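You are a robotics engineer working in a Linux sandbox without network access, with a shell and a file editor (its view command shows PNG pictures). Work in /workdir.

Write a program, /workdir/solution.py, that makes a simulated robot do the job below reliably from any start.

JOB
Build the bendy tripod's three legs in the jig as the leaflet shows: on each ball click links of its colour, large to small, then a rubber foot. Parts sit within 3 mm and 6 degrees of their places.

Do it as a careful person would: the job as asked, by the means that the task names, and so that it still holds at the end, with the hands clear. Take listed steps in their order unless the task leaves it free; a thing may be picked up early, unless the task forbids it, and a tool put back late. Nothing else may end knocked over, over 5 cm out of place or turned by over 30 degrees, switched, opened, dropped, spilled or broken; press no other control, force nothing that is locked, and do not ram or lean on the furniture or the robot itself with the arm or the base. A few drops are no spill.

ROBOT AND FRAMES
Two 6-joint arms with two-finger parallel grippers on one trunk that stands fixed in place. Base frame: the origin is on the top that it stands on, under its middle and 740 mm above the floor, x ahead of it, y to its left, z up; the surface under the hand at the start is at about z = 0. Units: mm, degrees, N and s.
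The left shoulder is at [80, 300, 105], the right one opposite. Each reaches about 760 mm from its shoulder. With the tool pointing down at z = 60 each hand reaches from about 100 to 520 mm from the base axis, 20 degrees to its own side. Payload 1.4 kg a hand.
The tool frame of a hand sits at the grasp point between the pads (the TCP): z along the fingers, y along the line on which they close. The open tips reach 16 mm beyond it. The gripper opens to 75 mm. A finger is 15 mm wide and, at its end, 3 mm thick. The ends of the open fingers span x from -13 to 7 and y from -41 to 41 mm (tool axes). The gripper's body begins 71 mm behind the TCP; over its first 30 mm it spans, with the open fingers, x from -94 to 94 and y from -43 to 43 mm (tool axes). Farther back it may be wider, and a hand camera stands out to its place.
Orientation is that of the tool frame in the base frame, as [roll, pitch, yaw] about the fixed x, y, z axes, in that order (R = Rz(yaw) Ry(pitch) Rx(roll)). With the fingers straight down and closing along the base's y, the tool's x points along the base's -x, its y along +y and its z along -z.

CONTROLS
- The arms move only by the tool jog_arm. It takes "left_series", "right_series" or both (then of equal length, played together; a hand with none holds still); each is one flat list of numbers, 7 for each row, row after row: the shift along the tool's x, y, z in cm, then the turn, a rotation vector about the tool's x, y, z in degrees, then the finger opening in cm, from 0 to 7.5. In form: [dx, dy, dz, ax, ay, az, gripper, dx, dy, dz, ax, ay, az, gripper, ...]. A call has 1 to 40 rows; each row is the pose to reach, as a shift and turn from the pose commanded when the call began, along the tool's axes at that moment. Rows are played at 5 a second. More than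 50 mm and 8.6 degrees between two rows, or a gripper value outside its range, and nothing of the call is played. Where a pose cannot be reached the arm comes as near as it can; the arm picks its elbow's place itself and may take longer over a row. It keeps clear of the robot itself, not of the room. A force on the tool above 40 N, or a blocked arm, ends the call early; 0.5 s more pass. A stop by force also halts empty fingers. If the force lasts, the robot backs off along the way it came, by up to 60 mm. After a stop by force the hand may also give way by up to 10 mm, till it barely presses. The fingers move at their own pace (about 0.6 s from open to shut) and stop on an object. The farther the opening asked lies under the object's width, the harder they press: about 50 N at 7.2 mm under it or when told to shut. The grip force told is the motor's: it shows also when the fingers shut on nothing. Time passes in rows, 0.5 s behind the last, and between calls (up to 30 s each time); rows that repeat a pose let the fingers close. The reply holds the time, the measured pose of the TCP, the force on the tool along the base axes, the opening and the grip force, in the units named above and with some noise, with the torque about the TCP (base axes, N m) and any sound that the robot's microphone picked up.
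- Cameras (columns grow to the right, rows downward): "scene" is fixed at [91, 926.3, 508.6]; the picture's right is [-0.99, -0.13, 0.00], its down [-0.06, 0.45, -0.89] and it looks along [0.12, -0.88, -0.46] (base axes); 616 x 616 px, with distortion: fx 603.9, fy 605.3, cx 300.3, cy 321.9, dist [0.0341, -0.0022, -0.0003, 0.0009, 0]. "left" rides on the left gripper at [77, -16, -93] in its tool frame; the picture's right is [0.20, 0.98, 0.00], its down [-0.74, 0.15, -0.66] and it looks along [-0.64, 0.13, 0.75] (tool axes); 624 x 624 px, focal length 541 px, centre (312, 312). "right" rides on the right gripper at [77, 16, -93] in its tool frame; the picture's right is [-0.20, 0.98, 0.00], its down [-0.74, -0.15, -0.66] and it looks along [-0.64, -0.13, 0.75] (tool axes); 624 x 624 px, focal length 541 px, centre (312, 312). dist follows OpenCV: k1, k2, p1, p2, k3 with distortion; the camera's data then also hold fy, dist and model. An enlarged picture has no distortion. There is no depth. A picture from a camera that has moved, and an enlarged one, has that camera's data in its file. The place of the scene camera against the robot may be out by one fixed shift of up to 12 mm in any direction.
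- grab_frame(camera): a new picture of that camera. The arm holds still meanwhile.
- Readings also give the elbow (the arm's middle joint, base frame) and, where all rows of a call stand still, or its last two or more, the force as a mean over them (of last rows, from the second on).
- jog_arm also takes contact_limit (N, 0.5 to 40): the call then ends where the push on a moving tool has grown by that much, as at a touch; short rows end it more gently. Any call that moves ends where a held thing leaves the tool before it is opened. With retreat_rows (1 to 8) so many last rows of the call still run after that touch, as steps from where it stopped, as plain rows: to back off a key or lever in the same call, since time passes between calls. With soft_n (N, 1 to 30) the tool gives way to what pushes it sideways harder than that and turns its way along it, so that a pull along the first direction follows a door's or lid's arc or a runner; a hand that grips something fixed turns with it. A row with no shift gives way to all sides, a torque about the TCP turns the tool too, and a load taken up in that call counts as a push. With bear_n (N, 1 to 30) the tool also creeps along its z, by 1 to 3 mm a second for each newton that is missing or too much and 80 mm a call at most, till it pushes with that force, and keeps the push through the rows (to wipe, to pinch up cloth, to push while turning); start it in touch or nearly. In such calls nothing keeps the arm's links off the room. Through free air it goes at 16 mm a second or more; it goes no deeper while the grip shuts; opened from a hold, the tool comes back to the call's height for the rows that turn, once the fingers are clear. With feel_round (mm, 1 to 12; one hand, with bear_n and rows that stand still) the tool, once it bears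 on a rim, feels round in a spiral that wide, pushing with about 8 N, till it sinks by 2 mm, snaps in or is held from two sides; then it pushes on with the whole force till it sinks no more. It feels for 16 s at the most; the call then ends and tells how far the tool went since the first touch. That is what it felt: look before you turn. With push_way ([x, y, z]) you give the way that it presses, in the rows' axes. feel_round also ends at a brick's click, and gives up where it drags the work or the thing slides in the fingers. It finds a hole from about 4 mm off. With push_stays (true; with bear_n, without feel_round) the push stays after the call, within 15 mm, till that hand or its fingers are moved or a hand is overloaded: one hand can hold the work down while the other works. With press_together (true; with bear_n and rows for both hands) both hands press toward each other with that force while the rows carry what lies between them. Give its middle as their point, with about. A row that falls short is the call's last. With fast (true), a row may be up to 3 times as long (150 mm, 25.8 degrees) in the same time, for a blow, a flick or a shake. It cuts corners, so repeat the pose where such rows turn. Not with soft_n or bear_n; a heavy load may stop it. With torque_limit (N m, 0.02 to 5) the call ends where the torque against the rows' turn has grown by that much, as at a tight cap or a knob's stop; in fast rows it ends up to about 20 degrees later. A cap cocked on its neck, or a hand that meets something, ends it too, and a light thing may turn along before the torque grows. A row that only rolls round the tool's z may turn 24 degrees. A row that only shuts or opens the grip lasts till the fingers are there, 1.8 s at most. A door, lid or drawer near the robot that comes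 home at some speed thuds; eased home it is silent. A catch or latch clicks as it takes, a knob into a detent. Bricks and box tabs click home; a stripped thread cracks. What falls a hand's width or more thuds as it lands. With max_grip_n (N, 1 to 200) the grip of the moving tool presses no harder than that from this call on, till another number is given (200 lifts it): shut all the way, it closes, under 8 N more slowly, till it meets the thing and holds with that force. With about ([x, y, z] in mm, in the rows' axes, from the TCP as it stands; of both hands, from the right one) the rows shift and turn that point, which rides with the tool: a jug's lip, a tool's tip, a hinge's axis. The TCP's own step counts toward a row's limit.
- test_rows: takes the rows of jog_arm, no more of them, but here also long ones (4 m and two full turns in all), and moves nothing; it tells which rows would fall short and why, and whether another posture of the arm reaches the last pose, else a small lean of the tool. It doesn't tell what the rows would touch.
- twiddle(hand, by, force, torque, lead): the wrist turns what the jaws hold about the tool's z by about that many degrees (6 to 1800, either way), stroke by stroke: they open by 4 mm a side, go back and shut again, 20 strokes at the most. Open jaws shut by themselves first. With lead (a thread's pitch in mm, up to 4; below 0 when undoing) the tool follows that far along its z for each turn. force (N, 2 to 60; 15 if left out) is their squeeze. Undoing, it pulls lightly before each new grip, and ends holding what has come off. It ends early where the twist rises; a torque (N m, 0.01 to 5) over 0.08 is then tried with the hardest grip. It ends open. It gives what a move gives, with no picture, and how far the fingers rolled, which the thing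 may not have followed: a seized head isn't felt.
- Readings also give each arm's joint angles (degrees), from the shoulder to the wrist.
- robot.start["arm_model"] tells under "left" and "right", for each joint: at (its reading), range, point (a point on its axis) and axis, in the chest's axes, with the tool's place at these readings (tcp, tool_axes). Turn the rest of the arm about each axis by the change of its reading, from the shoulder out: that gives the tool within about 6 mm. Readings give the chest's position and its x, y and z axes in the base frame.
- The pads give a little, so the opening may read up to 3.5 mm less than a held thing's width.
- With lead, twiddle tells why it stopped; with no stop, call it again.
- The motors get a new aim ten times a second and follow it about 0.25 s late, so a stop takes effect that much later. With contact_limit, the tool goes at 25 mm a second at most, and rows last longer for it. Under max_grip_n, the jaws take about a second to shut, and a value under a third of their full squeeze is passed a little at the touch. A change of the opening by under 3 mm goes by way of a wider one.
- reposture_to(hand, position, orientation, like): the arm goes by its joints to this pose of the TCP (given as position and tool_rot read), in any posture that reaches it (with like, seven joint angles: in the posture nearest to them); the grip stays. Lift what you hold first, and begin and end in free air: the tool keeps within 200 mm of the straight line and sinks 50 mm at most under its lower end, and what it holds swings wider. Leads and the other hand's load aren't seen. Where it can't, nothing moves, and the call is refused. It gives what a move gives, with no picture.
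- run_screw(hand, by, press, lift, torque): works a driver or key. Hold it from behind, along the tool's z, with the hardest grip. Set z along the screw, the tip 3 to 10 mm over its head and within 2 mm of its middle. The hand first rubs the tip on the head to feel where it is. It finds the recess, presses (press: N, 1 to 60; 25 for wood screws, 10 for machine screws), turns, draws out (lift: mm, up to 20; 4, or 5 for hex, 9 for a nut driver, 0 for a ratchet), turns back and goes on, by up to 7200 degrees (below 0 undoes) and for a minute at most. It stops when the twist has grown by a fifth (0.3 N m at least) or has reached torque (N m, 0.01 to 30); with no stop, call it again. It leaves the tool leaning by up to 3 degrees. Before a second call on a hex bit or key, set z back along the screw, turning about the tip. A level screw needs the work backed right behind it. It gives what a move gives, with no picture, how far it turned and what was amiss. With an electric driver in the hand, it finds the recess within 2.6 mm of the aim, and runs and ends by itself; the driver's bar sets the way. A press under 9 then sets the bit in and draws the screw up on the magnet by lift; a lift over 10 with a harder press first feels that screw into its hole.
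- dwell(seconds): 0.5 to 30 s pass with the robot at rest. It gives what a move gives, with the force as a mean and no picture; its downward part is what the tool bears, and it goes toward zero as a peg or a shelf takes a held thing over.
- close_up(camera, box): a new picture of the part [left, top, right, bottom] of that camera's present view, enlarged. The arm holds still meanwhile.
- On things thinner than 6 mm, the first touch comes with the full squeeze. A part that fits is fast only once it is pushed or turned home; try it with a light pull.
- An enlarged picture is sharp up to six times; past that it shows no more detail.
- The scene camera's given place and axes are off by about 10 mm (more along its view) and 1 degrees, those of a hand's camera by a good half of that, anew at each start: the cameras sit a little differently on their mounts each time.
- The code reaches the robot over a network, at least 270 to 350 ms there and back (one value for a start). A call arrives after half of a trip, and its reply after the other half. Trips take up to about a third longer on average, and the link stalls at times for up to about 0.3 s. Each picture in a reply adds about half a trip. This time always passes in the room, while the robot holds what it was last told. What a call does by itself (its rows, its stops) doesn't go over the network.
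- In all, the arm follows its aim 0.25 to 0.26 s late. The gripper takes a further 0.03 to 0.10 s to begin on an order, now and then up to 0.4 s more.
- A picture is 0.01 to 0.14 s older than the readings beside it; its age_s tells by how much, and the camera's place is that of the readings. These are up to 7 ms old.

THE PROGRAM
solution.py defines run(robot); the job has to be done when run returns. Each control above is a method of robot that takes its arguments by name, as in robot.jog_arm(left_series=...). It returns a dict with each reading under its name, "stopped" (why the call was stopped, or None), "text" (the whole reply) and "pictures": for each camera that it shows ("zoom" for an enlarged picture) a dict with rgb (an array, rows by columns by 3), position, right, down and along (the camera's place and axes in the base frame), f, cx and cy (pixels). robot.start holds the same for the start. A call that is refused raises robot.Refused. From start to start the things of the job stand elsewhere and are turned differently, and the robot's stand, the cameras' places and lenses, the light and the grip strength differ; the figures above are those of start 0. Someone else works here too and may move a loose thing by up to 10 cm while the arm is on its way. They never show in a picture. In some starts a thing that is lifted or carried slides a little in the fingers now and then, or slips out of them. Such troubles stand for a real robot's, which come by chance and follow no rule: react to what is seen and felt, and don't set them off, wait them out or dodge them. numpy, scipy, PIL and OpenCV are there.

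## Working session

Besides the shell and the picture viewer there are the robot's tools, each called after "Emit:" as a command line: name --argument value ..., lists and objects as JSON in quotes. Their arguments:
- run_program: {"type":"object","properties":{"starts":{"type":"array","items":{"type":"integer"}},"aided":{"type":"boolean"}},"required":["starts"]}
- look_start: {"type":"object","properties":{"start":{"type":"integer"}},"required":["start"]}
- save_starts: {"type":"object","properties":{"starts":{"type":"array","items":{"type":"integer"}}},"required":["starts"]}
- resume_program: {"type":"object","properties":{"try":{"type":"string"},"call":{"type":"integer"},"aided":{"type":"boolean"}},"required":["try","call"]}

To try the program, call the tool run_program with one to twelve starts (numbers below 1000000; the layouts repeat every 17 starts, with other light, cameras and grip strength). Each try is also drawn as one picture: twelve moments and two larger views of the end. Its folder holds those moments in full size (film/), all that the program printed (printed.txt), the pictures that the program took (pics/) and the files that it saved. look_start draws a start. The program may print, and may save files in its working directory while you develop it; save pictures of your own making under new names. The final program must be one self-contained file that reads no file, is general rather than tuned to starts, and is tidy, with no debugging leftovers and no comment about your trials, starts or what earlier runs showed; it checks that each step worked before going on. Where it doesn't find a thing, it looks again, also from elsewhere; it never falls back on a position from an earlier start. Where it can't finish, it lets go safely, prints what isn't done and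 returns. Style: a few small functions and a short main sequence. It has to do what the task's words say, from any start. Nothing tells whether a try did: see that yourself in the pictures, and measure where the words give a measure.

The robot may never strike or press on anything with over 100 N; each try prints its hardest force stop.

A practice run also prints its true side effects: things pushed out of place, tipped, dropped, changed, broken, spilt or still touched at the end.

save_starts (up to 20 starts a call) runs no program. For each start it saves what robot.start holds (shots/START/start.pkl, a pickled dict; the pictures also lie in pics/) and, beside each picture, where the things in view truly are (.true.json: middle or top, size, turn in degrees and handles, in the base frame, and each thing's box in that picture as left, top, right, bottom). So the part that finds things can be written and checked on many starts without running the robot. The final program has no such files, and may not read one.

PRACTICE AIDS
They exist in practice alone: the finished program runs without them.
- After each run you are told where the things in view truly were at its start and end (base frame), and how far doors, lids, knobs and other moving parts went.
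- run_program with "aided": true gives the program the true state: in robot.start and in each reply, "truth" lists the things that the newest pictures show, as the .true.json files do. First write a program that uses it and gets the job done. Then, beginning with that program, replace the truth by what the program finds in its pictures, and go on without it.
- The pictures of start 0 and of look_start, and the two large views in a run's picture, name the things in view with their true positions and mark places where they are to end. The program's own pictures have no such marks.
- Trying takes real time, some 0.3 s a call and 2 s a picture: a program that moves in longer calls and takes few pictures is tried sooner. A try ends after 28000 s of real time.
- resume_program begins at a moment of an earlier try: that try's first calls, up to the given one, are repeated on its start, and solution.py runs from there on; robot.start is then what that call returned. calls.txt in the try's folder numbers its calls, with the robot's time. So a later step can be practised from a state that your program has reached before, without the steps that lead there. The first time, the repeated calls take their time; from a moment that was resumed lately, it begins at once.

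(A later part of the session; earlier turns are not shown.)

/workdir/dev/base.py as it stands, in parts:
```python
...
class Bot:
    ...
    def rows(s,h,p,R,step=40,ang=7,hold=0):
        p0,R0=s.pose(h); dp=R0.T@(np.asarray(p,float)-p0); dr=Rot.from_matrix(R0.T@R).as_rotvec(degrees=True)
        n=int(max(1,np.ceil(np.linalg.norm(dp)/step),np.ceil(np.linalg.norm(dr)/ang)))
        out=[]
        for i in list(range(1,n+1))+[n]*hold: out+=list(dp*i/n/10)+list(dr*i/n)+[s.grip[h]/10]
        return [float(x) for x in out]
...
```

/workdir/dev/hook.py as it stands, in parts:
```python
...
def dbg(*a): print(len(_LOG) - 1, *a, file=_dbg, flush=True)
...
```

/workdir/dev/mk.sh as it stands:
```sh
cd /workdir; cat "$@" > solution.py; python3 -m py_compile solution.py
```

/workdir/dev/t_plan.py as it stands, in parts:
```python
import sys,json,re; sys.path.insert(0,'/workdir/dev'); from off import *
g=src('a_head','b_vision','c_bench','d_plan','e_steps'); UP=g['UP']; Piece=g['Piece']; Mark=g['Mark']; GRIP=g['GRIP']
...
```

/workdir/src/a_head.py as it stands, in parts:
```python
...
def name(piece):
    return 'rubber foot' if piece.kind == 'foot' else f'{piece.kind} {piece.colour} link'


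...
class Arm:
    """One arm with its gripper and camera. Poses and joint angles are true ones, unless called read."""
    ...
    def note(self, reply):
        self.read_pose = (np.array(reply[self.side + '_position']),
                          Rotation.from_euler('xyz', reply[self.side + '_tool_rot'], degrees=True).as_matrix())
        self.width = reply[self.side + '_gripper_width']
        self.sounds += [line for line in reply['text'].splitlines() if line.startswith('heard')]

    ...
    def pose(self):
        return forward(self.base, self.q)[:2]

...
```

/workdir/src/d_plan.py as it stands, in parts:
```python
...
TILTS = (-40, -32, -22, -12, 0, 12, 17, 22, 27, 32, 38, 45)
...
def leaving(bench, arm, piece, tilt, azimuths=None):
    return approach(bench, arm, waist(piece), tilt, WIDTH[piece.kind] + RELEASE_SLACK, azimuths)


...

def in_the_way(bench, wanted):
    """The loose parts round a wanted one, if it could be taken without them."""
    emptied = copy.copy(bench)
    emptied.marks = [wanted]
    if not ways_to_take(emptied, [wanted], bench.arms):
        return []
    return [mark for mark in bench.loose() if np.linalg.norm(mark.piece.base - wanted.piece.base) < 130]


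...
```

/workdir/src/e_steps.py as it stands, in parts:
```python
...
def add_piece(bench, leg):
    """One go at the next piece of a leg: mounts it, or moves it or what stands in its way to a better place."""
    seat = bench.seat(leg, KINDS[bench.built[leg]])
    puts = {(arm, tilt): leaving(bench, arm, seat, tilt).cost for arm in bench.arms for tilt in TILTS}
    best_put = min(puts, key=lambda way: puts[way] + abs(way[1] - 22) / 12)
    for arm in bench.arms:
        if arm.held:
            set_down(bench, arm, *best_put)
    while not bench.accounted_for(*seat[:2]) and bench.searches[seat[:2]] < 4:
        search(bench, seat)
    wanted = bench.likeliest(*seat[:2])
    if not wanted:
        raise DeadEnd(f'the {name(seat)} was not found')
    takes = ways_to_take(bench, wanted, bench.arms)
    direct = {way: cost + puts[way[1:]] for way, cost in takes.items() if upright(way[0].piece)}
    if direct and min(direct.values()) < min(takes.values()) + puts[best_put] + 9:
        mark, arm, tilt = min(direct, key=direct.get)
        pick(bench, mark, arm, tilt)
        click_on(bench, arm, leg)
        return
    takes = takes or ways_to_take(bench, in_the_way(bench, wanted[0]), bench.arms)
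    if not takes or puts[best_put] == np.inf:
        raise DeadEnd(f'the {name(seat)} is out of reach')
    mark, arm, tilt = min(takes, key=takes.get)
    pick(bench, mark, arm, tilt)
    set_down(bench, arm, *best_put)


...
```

Emit:
run_program --starts '[51,52,53,54,55,56,57,58]'

```text
start 51: the program ran to its end; ended at 735 s after 467 calls; force stops 0; side effects: none; picture: runs/024_start51/film.png
truly, at the start (base frame, mm): large orange link middle [141.0, 243.0, 27.0], turned -85.0 degrees; medium orange link middle [142.0, 22.0, 25.0], turned 130.0 degrees; small orange link middle [395.0, 198.0, 22.0], turned -169.0 degrees; rubber foot middle [345.0, 2.0, 15.0], turned -6.0 degrees; large teal link middle [336.0, 95.0, 27.0], turned -75.0 degrees; medium teal link middle [343.0, 305.0, 25.0], turned -42.0 degrees; small teal link middle [134.0, -193.0, 22.0], turned -175.0 degrees; rubber foot middle [315.0, 417.0, 15.0], turned 89.0 degrees; large white link middle [424.0, 461.0, 27.0], turned -99.0 degrees; medium white link middle [165.0, 89.0, 25.0], turned -67.0 degrees; small white link middle [308.0, -199.0, 22.0], turned 28.0 degrees; rubber foot middle [170.0, 319.0, 15.0], turned -134.0 degrees; bendy tripod head middle [279.0, 180.0, 46.0], turned -90.0 degrees; leaflet middle [581.0, 99.0, 133.0], turned -93.0 degrees
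truly, at the end (base frame, mm): large orange link middle [311.0, 179.0, 95.0], turned -127.0 degrees; medium orange link middle [311.0, 179.0, 135.0], turned 178.0 degrees; small orange link middle [311.0, 179.0, 170.0], turned -125.0 degrees; rubber foot middle [311.0, 179.0, 197.0], turned 15.0 degrees; large teal link middle [264.0, 206.0, 95.0], turned -91.0 degrees; medium teal link middle [264.0, 206.0, 135.0], turned -105.0 degrees; small teal link middle [264.0, 206.0, 170.0], turned -82.0 degrees; rubber foot middle [264.0, 153.0, 197.0], turned 48.0 degrees; large white link middle [264.0, 153.0, 95.0], turned -113.0 degrees; medium white link middle [264.0, 153.0, 135.0], turned -77.0 degrees; small white link middle [264.0, 153.0, 170.0], turned 56.0 degrees; rubber foot middle [264.0, 206.0, 197.0], turned 155.0 degrees; bendy tripod head middle [280.0, 179.0, 46.0], turned -90.0 degrees; dive filter middle [322.0, -745.0, 35.0], turned -90.0 degrees; anti-fog insert middle [360.0, -745.0, 26.0], turned -90.0 degrees; filter block middle [344.0, -745.0, 9.0], turned -90.0 degrees
Setback: the right arm cannot bring the medium white link to its ball.
Setback: the rubber foot has gone from its place.
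All three legs are built.

start 52: the program ran to its end; ended at 672 s after 424 calls; force stops 0; side effects: none; picture: runs/024_start52/film.png
truly, at the start (base frame, mm): large orange link middle [320.0, 295.0, 27.0], turned -158.0 degrees; medium orange link middle [341.0, -268.0, 25.0], turned -100.0 degrees; small orange link middle [175.0, -81.0, 22.0], turned -15.0 degrees; rubber foot middle [340.0, -177.0, 15.0], turned -78.0 degrees; large teal link middle [174.0, -389.0, 27.0], turned -66.0 degrees; medium teal link middle [250.0, 79.0, 25.0], turned -116.0 degrees; small teal link middle [183.0, -200.0, 22.0], turned -129.0 degrees; large white link middle [116.0, 35.0, 27.0], turned -31.0 degrees; medium white link middle [386.0, 42.0, 25.0], turned 163.0 degrees; small white link middle [276.0, -160.0, 22.0], turned -116.0 degrees; rubber foot middle [279.0, 154.0, 15.0], turned 170.0 degrees; leaflet middle [557.0, -29.0, 133.0], turned -88.0 degrees; bendy tripod head middle [279.0, -20.0, 46.0], turned -90.0 degrees
truly, at the end (base frame, mm): small orange link middle [310.0, -20.0, 170.0], turned -45.0 degrees; rubber foot middle [310.0, -20.0, 197.0], turned -53.0 degrees; large teal link middle [263.0, 7.0, 95.0], turned 113.0 degrees; rubber foot middle [263.0, -47.0, 197.0], turned -135.0 degrees; large white link middle [263.0, -47.0, 95.0], turned -83.0 degrees; medium white link middle [263.0, -47.0, 135.0], turned 95.0 degrees; small white link middle [263.0, -47.0, 170.0], turned -100.0 degrees; rubber foot middle [263.0, 7.0, 197.0], turned 150.0 degrees; bendy tripod head middle [279.0, -20.0, 46.0], turned -90.0 degrees
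Setback: a part has been moved.
Setback: a part has been moved.
All three legs are built.

start 53: the program ran to its end; ended at 656 s after 405 calls; force stops 0; side effects: none; picture: runs/024_start53/film.png
truly, at the start (base frame, mm): large orange link middle [255.0, 236.0, 27.0], turned -52.0 degrees; medium orange link middle [364.0, 209.0, 25.0], turned 38.0 degrees; small orange link middle [231.0, -102.0, 22.0], turned 132.0 degrees; rubber foot middle [328.0, -275.0, 15.0], turned 67.0 degrees; large teal link middle [379.0, -54.0, 27.0], turned 44.0 degrees; medium teal link middle [244.0, 367.0, 25.0], turned 151.0 degrees; small teal link middle [170.0, -377.0, 22.0], turned -39.0 degrees; rubber foot middle [238.0, 112.0, 15.0], turned -20.0 degrees; large white link middle [174.0, 47.0, 27.0], turned -170.0 degrees; medium white link middle [334.0, -190.0, 25.0], turned -148.0 degrees; small white link middle [408.0, -301.0, 22.0], turned -105.0 degrees; rubber foot middle [365.0, 65.0, 15.0], turned -50.0 degrees; leaflet middle [554.0, 102.0, 133.0], turned -84.0 degrees; bendy tripod head middle [279.0, -20.0, 46.0], turned -90.0 degrees
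truly, at the end (base frame, mm): large orange link middle [310.0, -20.0, 95.0], turned -102.0 degrees; medium orange link middle [310.0, -20.0, 135.0], turned 4.0 degrees; small orange link middle [310.0, -20.0, 170.0], turned 115.0 degrees; rubber foot middle [310.0, -20.0, 197.0], turned 109.0 degrees; small teal link middle [264.0, 7.0, 170.0], turned 100.0 degrees; rubber foot middle [264.0, 7.0, 197.0], turned -22.0 degrees; large white link middle [263.0, -47.0, 95.0], turned 177.0 degrees; medium white link middle [263.0, -47.0, 135.0], turned -112.0 degrees; small white link middle [263.0, -47.0, 170.0], turned -52.0 degrees; rubber foot middle [263.0, -47.0, 197.0], turned -71.0 degrees; bendy tripod head middle [279.0, -20.0, 46.0], turned -91.0 degrees
All three legs are built.

start 54: the program ran to its end; ended at 743 s after 467 calls; force stops 0; side effects: none; picture: runs/024_start54/film.png
truly, at the start (base frame, mm): large orange link middle [247.0, 439.0, 27.0], turned -174.0 degrees; small orange link middle [245.0, 242.0, 22.0], turned 49.0 degrees; rubber foot middle [453.0, -78.0, 15.0], turned 58.0 degrees; large teal link middle [321.0, -128.0, 27.0], turned 41.0 degrees; medium teal link middle [113.0, 446.0, 25.0], turned 164.0 degrees; rubber foot middle [147.0, 396.0, 15.0], turned 23.0 degrees; large white link middle [351.0, 208.0, 27.0], turned -73.0 degrees; medium white link middle [123.0, 20.0, 25.0], turned -2.0 degrees; small white link middle [347.0, 80.0, 22.0], turned -66.0 degrees; rubber foot middle [176.0, 286.0, 15.0], turned -51.0 degrees; leaflet middle [538.0, 216.0, 133.0], turned -85.0 degrees; bendy tripod head middle [229.0, 130.0, 46.0], turned -90.0 degrees
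truly, at the end (base frame, mm): large orange link middle [260.0, 129.0, 95.0], turned 112.0 degrees; medium orange link middle [260.0, 129.0, 135.0], turned -43.0 degrees; small orange link middle [260.0, 129.0, 170.0], turned 12.0 degrees; rubber foot middle [260.0, 129.0, 197.0], turned 66.0 degrees; large teal link middle [214.0, 157.0, 95.0], turned 49.0 degrees; medium teal link middle [214.0, 157.0, 135.0], turned 88.0 degrees; small teal link middle [214.0, 157.0, 170.0], turned 117.0 degrees; rubber foot middle [213.0, 103.0, 197.0], turned -93.0 degrees; large white link middle [213.0, 103.0, 95.0], turned -54.0 degrees; medium white link middle [213.0, 103.0, 135.0], turned -35.0 degrees; small white link middle [213.0, 103.0, 170.0], turned -43.0 degrees; rubber foot middle [214.0, 157.0, 197.0], turned -115.0 degrees; bendy tripod head middle [229.0, 130.0, 46.0], turned -91.0 degrees; leaflet middle [538.0, 216.0, 133.0], turned -85.0 degrees; dive filter middle [272.0, -795.0, 35.0], turned -90.0 degrees; anti-fog insert middle [310.0, -795.0, 26.0], turned -90.0 degrees
All three legs are built.

start 55: the program ran to its end; ended at 688 s after 441 calls; force stops 0; side effects: none; picture: runs/024_start55/film.png
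truly, at the start (base frame, mm): large orange link middle [117.0, 157.0, 27.0], turned -179.0 degrees; medium orange link middle [283.0, -313.0, 25.0], turned -69.0 degrees; small orange link middle [415.0, 186.0, 22.0], turned -169.0 degrees; rubber foot middle [213.0, -83.0, 15.0], turned -81.0 degrees; large teal link middle [412.0, -197.0, 27.0], turned 10.0 degrees; medium teal link middle [320.0, 415.0, 25.0], turned 39.0 degrees; small teal link middle [451.0, 23.0, 22.0], turned 46.0 degrees; rubber foot middle [317.0, 477.0, 15.0], turned 29.0 degrees; medium white link middle [420.0, -44.0, 25.0], turned -108.0 degrees; small white link middle [229.0, -273.0, 22.0], turned 67.0 degrees; leaflet middle [591.0, 178.0, 133.0], turned -88.0 degrees; bendy tripod head middle [279.0, 80.0, 46.0], turned -90.0 degrees
truly, at the end (base frame, mm): large orange link middle [311.0, 80.0, 95.0], turned 125.0 degrees; medium orange link middle [311.0, 80.0, 135.0], turned -1.0 degrees; small orange link middle [311.0, 80.0, 170.0], turned 168.0 degrees; rubber foot middle [311.0, 80.0, 197.0], turned -53.0 degrees; large teal link middle [264.0, 106.0, 95.0], turned 72.0 degrees; medium teal link middle [264.0, 106.0, 135.0], turned -41.0 degrees; small teal link middle [264.0, 106.0, 170.0], turned 53.0 degrees; rubber foot middle [264.0, 53.0, 197.0], turned -55.0 degrees; large white link middle [264.0, 53.0, 95.0], turned -77.0 degrees; medium white link middle [264.0, 53.0, 135.0], turned -90.0 degrees; small white link middle [264.0, 53.0, 170.0], turned 148.0 degrees; rubber foot middle [264.0, 106.0, 197.0], turned -60.0 degrees; bendy tripod head middle [280.0, 80.0, 46.0], turned -90.0 degrees
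Setback: a part has been moved.
Setback: a part has been moved.
All three legs are built.

start 56: the program ran to its end; ended at 858 s after 504 calls; force stops 0; side effects: none; picture: runs/024_start56/film.png
truly, at the start (base frame, mm): large orange link middle [145.0, 217.0, 27.0], turned -102.0 degrees; medium orange link middle [280.0, 168.0, 25.0], turned 34.0 degrees; small orange link middle [355.0, -188.0, 22.0], turned -88.0 degrees; rubber foot middle [205.0, -436.0, 15.0], turned 170.0 degrees; large teal link middle [380.0, -50.0, 27.0], turned -105.0 degrees; medium teal link middle [151.0, -83.0, 25.0], turned -97.0 degrees; small teal link middle [419.0, -172.0, 22.0], turned -76.0 degrees; rubber foot middle [120.0, 32.0, 15.0], turned -131.0 degrees; large white link middle [211.0, 353.0, 27.0], turned 35.0 degrees; medium white link middle [248.0, -330.0, 25.0], turned -165.0 degrees; small white link middle [332.0, -391.0, 22.0], turned 92.0 degrees; rubber foot middle [428.0, 270.0, 15.0], turned 104.0 degrees; bendy tripod head middle [279.0, -20.0, 46.0], turned -90.0 degrees; leaflet middle [591.0, -27.0, 133.0], turned -85.0 degrees
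truly, at the end (base frame, mm): large orange link middle [311.0, -20.0, 95.0], turned -172.0 degrees; medium orange link middle [311.0, -20.0, 135.0], turned 12.0 degrees; small orange link middle [311.0, -20.0, 170.0], turned -60.0 degrees; rubber foot middle [264.0, -47.0, 197.0], turned -77.0 degrees; large teal link middle [264.0, 6.0, 95.0], turned -54.0 degrees; medium teal link middle [264.0, 6.0, 135.0], turned -75.0 degrees; small teal link middle [264.0, 6.0, 170.0], turned -41.0 degrees; rubber foot middle [311.0, -20.0, 197.0], turned -104.0 degrees; large white link middle [264.0, -47.0, 95.0], turned -139.0 degrees; medium white link middle [264.0, -47.0, 135.0], turned -77.0 degrees; small white link middle [264.0, -47.0, 170.0], turned 160.0 degrees; rubber foot middle [264.0, 6.0, 197.0], turned 52.0 degrees; bendy tripod head middle [280.0, -20.0, 46.0], turned -90.0 degrees
Setback: the large teal link slipped out.
All three legs are built.

start 57: the program ran to its end; ended at 663 s after 421 calls; force stops 0; side effects: none; picture: runs/024_start57/film.png
truly, at the start (base frame, mm): large orange link middle [324.0, 281.0, 27.0], turned -57.0 degrees; medium orange link middle [436.0, 46.0, 25.0], turned -86.0 degrees; small orange link middle [221.0, -59.0, 22.0], turned -54.0 degrees; rubber foot middle [467.0, -275.0, 15.0], turned 35.0 degrees; large teal link middle [305.0, -331.0, 27.0], turned -134.0 degrees; medium teal link middle [340.0, -66.0, 25.0], turned 95.0 degrees; small teal link middle [395.0, 102.0, 22.0], turned 122.0 degrees; rubber foot middle [327.0, 165.0, 15.0], turned 55.0 degrees; large white link middle [118.0, -11.0, 27.0], turned 54.0 degrees; medium white link middle [228.0, -143.0, 25.0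], turned 110.0 degrees; small white link middle [196.0, 128.0, 22.0], turned 43.0 degrees; rubber foot middle [157.0, 197.0, 15.0], turned 2.0 degrees; leaflet middle [571.0, 105.0, 133.0], turned -92.0 degrees; bendy tripod head middle [279.0, 30.0, 46.0], turned -90.0 degrees
truly, at the end (base frame, mm): large orange link middle [310.0, 30.0, 95.0], turned -99.0 degrees; medium orange link middle [310.0, 30.0, 135.0], turned -98.0 degrees; small orange link middle [310.0, 30.0, 170.0], turned -57.0 degrees; rubber foot middle [310.0, 30.0, 197.0], turned 86.0 degrees; large teal link middle [263.0, 57.0, 95.0], turned -4.0 degrees; medium teal link middle [263.0, 57.0, 135.0], turned 79.0 degrees; small teal link middle [263.0, 57.0, 170.0], turned 96.0 degrees; rubber foot middle [264.0, 3.0, 197.0], turned 27.0 degrees; large white link middle [264.0, 3.0, 95.0], turned 18.0 degrees; medium white link middle [264.0, 3.0, 135.0], turned 123.0 degrees; small white link middle [264.0, 3.0, 170.0], turned 30.0 degrees; rubber foot middle [263.0, 57.0, 197.0], turned 13.0 degrees; bendy tripod head middle [279.0, 30.0, 46.0], turned -89.0 degrees
All three legs are built.

start 58: the program ran to its end; ended at 716 s after 448 calls; force stops 0; side effects: none; picture: runs/024_start58/film.png
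truly, at the start (base frame, mm): large orange link middle [375.0, 278.0, 27.0], turned -132.0 degrees; medium orange link middle [248.0, -226.0, 25.0], turned 143.0 degrees; small orange link middle [354.0, 83.0, 22.0], turned -119.0 degrees; rubber foot middle [268.0, -166.0, 15.0], turned 64.0 degrees; large teal link middle [461.0, -201.0, 27.0], turned 105.0 degrees; medium teal link middle [219.0, 207.0, 25.0], turned 57.0 degrees; small teal link middle [364.0, -19.0, 22.0], turned -65.0 degrees; rubber foot middle [163.0, 188.0, 15.0], turned -89.0 degrees; large white link middle [176.0, 25.0, 27.0], turned 40.0 degrees; medium white link middle [459.0, -335.0, 25.0], turned -20.0 degrees; small white link middle [356.0, -202.0, 22.0], turned 173.0 degrees; rubber foot middle [242.0, 86.0, 15.0], turned 19.0 degrees; leaflet middle [572.0, 80.0, 133.0], turned -89.0 degrees; bendy tripod head middle [279.0, -20.0, 46.0], turned -90.0 degrees
truly, at the end (base frame, mm): large orange link middle [310.0, -21.0, 95.0], turned 179.0 degrees; medium orange link middle [310.0, -21.0, 135.0], turned -169.0 degrees; small orange link middle [310.0, -21.0, 170.0], turned -133.0 degrees; rubber foot middle [310.0, -21.0, 197.0], turned 79.0 degrees; large teal link middle [264.0, 7.0, 95.0], turned 88.0 degrees; medium teal link middle [264.0, 7.0, 135.0], turned 9.0 degrees; small teal link middle [264.0, 7.0, 170.0], turned 64.0 degrees; rubber foot middle [263.0, -47.0, 197.0], turned -85.0 degrees; large white link middle [263.0, -47.0, 95.0], turned 21.0 degrees; medium white link middle [263.0, -47.0, 135.0], turned 45.0 degrees; small white link middle [263.0, -47.0, 170.0], turned -154.0 degrees; rubber foot middle [264.0, 7.0, 197.0], turned 21.0 degrees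; bendy tripod head middle [279.0, -20.0, 46.0], turned -91.0 degrees
All three legs are built.
```

View /workdir/runs/024_start56/film.png

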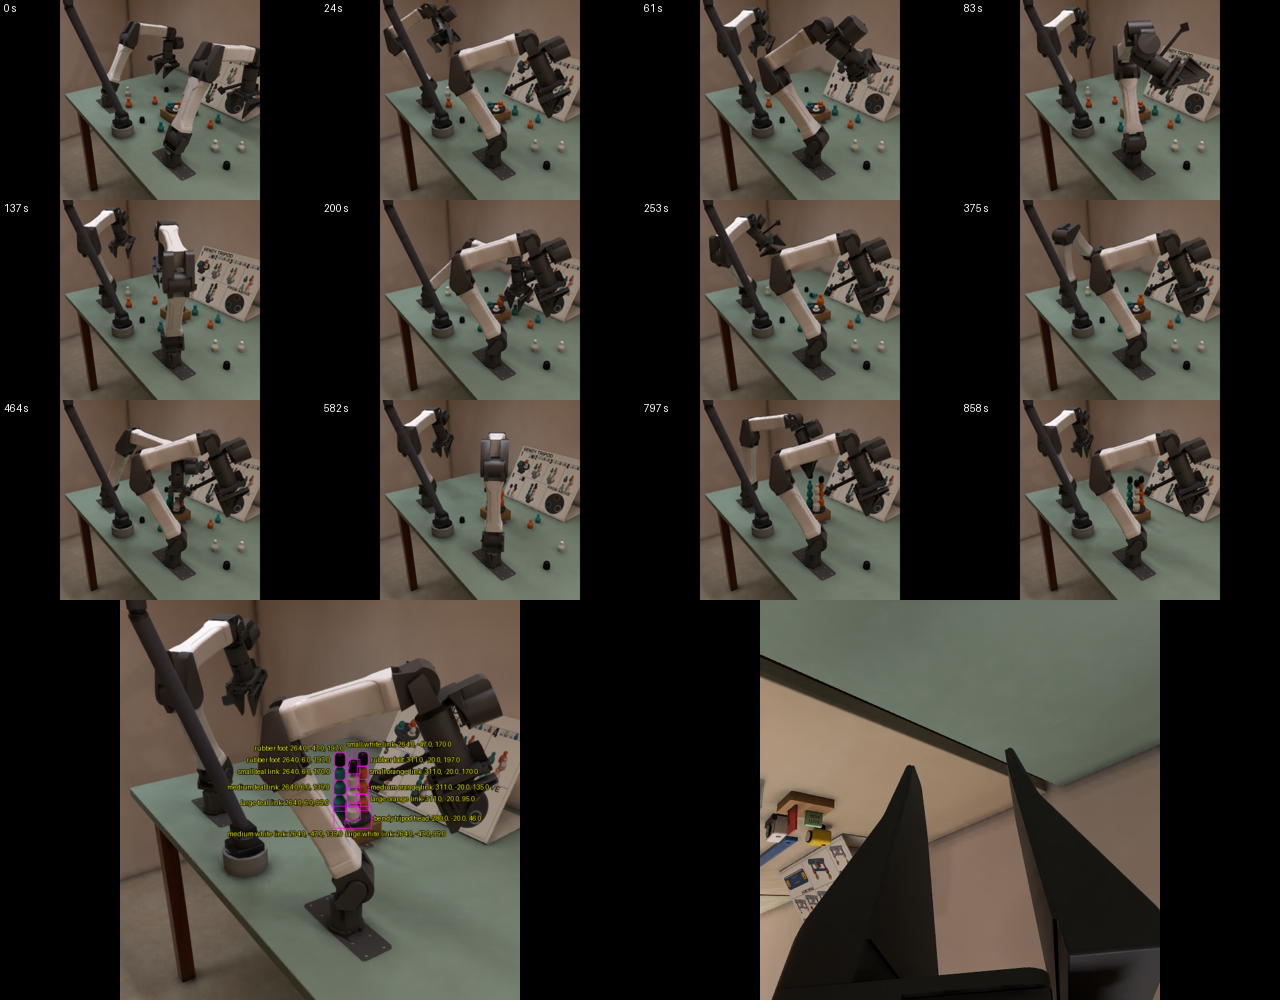

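```bash
cd /workdir; export OMP_NUM_THREADS=1; cat dev/stats.py | head -30; python3 dev/stats.py runs/024_*; for s in 51 52 55 56; do echo == $s; grep -B5 -A5 SETBACK runs/024_start$s/dbg.txt | grep -v " legs " | cut -c1-200; done
```

```text
import sys,re,numpy as np
P=[];H=[]
for f in sys.argv[1:]:
    first=None
    for l in open(f+'/dbg.txt'):
        if 'PICK' in l: first=None; what=' '.join(l.split()[:4])
        m=re.search(r'held \[(.*?)\] tilt (\S+) side (\S+) (\S+)/',l)
        if m:
            v=np.array([*map(float,m[1].split()),float(m[2])]); first=v if first is None else first; d=v-first
            if np.linalg.norm(d[:3])>1.3 or abs(d[3])>2 or float(m[4])<.8: print(f[5:],l.split()[0],what,'held change',d.round(1),m[4],l[-28:].strip())
        m=re.search(r'press (True|False) end \[(.*?)\] z \[(.*?)\] fz \[(.*?)\]',l)
        if m:
            fz=np.array(m[4].split(),float); e=np.array(m[2].split(),float); P.append((m[1]=='True',len(fz),fz.max()-fz[0],*e))
            if fz.max()-fz[0]>11 or (m[1]=='False' and len(fz)>9): print(f[5:],what,l.strip()[:200])
        if 'SETBACK' in l or "pop" in l or 'thud' in l or 'Traceback' in l: print(f[5:],l.strip()[:150])
P=np.array(P); s=P[P[:,0]>0]; np.set_printoptions(precision=1,suppress=True)
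print(len(P),len(s),'snap force pct',np.percentile(s[:,2],[50,90,100]),'end mean',s[:,3:].mean(0),'sd',s[:,3:].std(0),'z range',s[:,5].min(),s[:,5].max())
024_start51 198   SETBACK in click_on the right arm cannot bring the medium white link to its ball
024_start51 312 297 PICK small white held change [ 1.4 -0.1 -1.   0. ] 0.97 4.7 183.5] [-0.2 -0.1] None
024_start51 315 297 PICK small white held change [ 1.5 -0.1 -1.1  0. ] 0.98 155.5 170.1] [1.5 0.4] None
024_start51 391   SETBACK in measure_part the rubber foot has gone from its place 0.10/1.00
024_start51 393   SETBACK in pick the rubber foot has gone from its place
024_start52 204   SETBACK in pick a part has been moved
024_start52 208   SETBACK in pick a part has been moved
024_start55 123   SETBACK in pick a part has been moved
024_start55 126   SETBACK in pick a part has been moved
024_start56 108    !! None ['heard: thud']
024_start56 110   SETBACK in click_on the large teal link slipped out
024_start57 248 238 PICK small orange held change [0. 0. 0. 0.] 0.67 3.   65.2] [-0.2  0.5] None
024_start57 251 238 PICK small orange held change [ 0.3 -0.2 -0.1  0.1] 0.68 9.1 183.9] [-0.3  0.6] None
104 96 snap force pct [3. 6. 8.] end mean [ 0.  -0.  -0.6] sd [0.5 0.6 0.7] z range -2.2 1.8
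== 51
187 PICK medium white link [162.2  90.5   0. ]  right 27 clock 325.6
191   measure True [162.   89.7   3.2] 0.92/1.00 None
193   measure True [162.4  89.1   2.5] 0.94/1.00 None
198   held [ 3.9 -0.6 20.9] tilt 25.3 side -0.0 0.95/1.00 w 27.6 world [157.4  61.4  70.8] [-0.5 -2.2] None
198 CLICK white
198   SETBACK in click_on the right arm cannot bring the medium white link to its ball 
198 DOWN (array([188.,  44.,   0.]), Approach(cost=np.float64(0.0), azimuth=np.float64(70.33632188726654), away=array([ -9.8, -27.4,  61.5]))) tilt 25.29627272795518 25.29627272795518
200   held [ 3.8 -0.7 21. ] tilt 25.1 side 0.0 0.96/1.00 w 27.6 world [177.8  17.7  72.5] [-0.2 -0.5] None
202   press from [ 0.4 -0.6  7.7]
208   press False end [1.7 2.8 1.2] z [-3.2 -5.4 -6.4 -6.7 -6.9 -6.4] fz [2 0 0 0 2 6 0]
210 PICK medium white link [188.  44.   0.]  right 27 clock 365.2
--
382    !! None ['heard: snap']
383   press True end [-0.2  0.5 -0.1] z [ -2.6  -5.5  -8.6 -10.7 -11.  -12.2 -12.1] fz [-1  2  1  0  1  2  2  0]
386 PICK rubber foot [312.5 415.5   0. ]  left 32 clock 614.6
389   measure True [312.2 416.3  -0.8] 1.00/1.00 None
391   SETBACK in measure_part the rubber foot has gone from its place 0.10/1.00
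393   SETBACK in pick the rubber foot has gone from its place 
393 PICK rubber foot [370.3 351.5   0. ]  left 32 clock 628.1
396   measure True [372.1 350.3  -1.3] 1.00/1.00 None
398   measure True [373.  350.8  -2.1] 0.99/1.00 None
403   held [ 3.6  0.7 20. ] tilt 32.2 side -1.0 0.93/1.00 w 23.7 world [338.5 345.8  61.1] [ 0.4 -1. ] None
403 CLICK white
== 52
191   press from [-0.5 -0.4 14. ]
197    !! None ['heard: snap']
198   press True end [ 0.3 -1.4 -0.8] z [ -2.3  -6.7  -9.4 -12.4 -13.7 -14.9 -14.8] fz [ 1  2  0 -1  1  1  4  0]
201 PICK medium white link [382.1  41.3   0. ]  left 22 clock 333.7
204   SETBACK in pick a part has been moved 
204 PICK medium white link [372.1 -20.9   0. ]  right 45 clock 341.1
208   SETBACK in pick a part has been moved 
208 PICK medium white link [367.8 -43.1   0. ]  right 45 clock 358.7
210   measure True [369.1 -43.9  -1.1] 0.83/1.00 None
212   measure True [369.3 -44.   -1.7] 0.93/1.00 None
217   held [ 7.6 -1.1 19.6] tilt 44.9 side -1.3 0.93/1.00 w 27.6 world [396.7 -84.4  52.5] [0.7 0.5] None
217 CLICK white
== 55
110   press from [-0.8 -0.7 15.2]
116    !! None ['heard: snap']
117   press True end [-0.7 -0.5  0.5] z [ -1.4  -5.2  -8.1 -11.7 -14.2 -15.  -14.8] fz [-1  1 -1  2  0  2  1  1]
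120 PICK large teal link [ 407.8 -195.5    0. ]  left 38 clock 216.4
123   SETBACK in pick a part has been moved 
123 PICK large teal link [ 393.7 -265.3    0. ]  right 22 clock 226.0
126   SETBACK in pick a part has been moved 
126 PICK large teal link [ 384.8 -290.1    0. ]  right 22 clock 238.7
128   measure True [ 384.6 -292.2   -1.8] 0.98/1.00 None
130   measure True [ 385.9 -291.8   -2.9] 0.99/1.00 None
135   held [ 0.9 -0.5 20.9] tilt 22.2 side 0.3 0.96/1.00 w 31.9 world [ 363.5 -291.8   65.6] [0.3 0.2] None
135 CLICK teal
== 56
100   measure True [380.6 -50.2  -4.5] 0.80/1.00 None
106   held [ 2.3  0.5 22.1] tilt 12.0 side -0.4 0.92/1.00 w 31.9 world [366.  -53.9  70.6] [ 0.1 -0.1] None
106 CLICK teal
108    !! None ['heard: thud']
110    !! stopped in row 1 (left hand): the held thing left the tool; the commanded pose is now the measured one []
110   SETBACK in click_on the large teal link slipped out 
110 SEARCH ('large', 'teal')
139   found [(array([389.9, 171.6,  20.7]), array([ 0.9,  0.3, -0.2]), np.float64(0.78))] others [('small white link', array([275.6,  44.1,   0. ]), np.float64(0.57))]
139 PICK large teal link [389.9 171.6  20.7] [ 0.9  0.3 -0.2] left 0 clock 267.4
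141   measure True [392.7 172.6  17.9] 0.99/1.00 None
144   measure True [393.  172.5  17. ] 0.96/1.00 None
```

```bash
cd /workdir; export OMP_NUM_THREADS=1; cat > /tmp/e.py <<'E'
import sys; sys.path.insert(0,'/workdir/dev'); from ed import *
sub('src/e_steps.py','''    puts = {(arm, tilt): leaving(bench, arm, seat, tilt).cost for arm in bench.arms for tilt in TILTS}
''','''    puts = ways_to_mount(bench, seat)
''')
sub('src/d_plan.py','''def in_the_way(''','''def ways_to_mount(bench, seat):
    """The cost of bringing a part to its seat with each arm and tilt, even if the grip turns out a little askew."""
    return {(arm, tilt): max(leaving(bench, arm, seat, tilt + askew).cost for askew in (-2, 2))
            for arm in bench.arms for tilt in TILTS}


def in_the_way(''')
E
python3 /tmp/e.py
cat > dev/drop.py <<'E'


# ======================= dev: staged slips, in motion
_drop_rng = np.random.default_rng(); _jog = Arm.jog; _drops = [0]
def _slippy(s, rows):
    if s.held and _drops[0] < 4 and len(rows) > 2 and _drop_rng.random() < .035 * len(rows):
        k = _drop_rng.integers(len(rows)); _drops[0] += 1; dbg('STAGED SLIP', name(s.held), s.pose[0] + s.pose[1] @ rows[k][:3])
        series = [float(v) for i, row in enumerate(rows) for v in (*row[:3] / 10, *row[3:], 5. if i >= k else 0.)]
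        s.robot.jog_arm(**{s.side + '_series': series})
        s.note(s.robot.jog_arm(**{s.side + '_series': [0, 0, 0, 0, 0, 0, 0.] * 3}))
        return None
    return _jog(s, rows)
Arm.jog = _slippy
E
(python3 dev/t_plan.py 0 1 2 3 4 5 6 7 8 > /tmp/p1.txt 2>&1 & python3 dev/t_plan.py 9 10 11 12 13 14 15 16 > /tmp/p2.txt 2>&1; wait); cat /tmp/p1.txt /tmp/p2.txt | cut -c1-400;  sh dev/mk.sh src/[a-z]_*.py dev/hook.py dev/drop.py
```

```text
Still running in the background as job /tmp/bash_jobs.1000/2f9189a831b3 (pid 11425).
```

```bash
cat /tmp/bash_jobs.1000/2f9189a831b3/stdout /tmp/bash_jobs.1000/2f9189a831b3/stderr
```

```text
0 69 s 12 lo L0 38:6.7 v0/7 >-15:0.6 v1/9 |lt R32 30:0.4 v0/30 RELAY[236.  -4.]t32:0.0 v0/48 |fb L0 38:0.6 v1/19 RELAY[356. 356.]t0:0.0 v0/21 
1 78 s 12 
2 74 s 12 
3 69 s 13 fb L0 38:0.6 v1/22 RELAY[308. 452.]t0:0.0 v0/26 |fb L-12 15:0.2 v1/25 RELAY[260. 524.]t-12:0.6 v0/36 
4 69 s 13 fb L-32 38:3.3 v1/24 RELAY[332. 308.]t-32:2.5 v0/28 
5 68 s 12 
6 64 s 10 
7 76 s 12 st R0 -75:5.3 v1/16 RELAY[140. -52.]t0:0.0 v2/22 
8 61 s 11 
9 61 s 9 
10 69 s 11 
11 65 s 10 
12 66 s 11 
13 69 s 12 
14 63 s 11 
15 58 s 12 
16 68 s 12 
```

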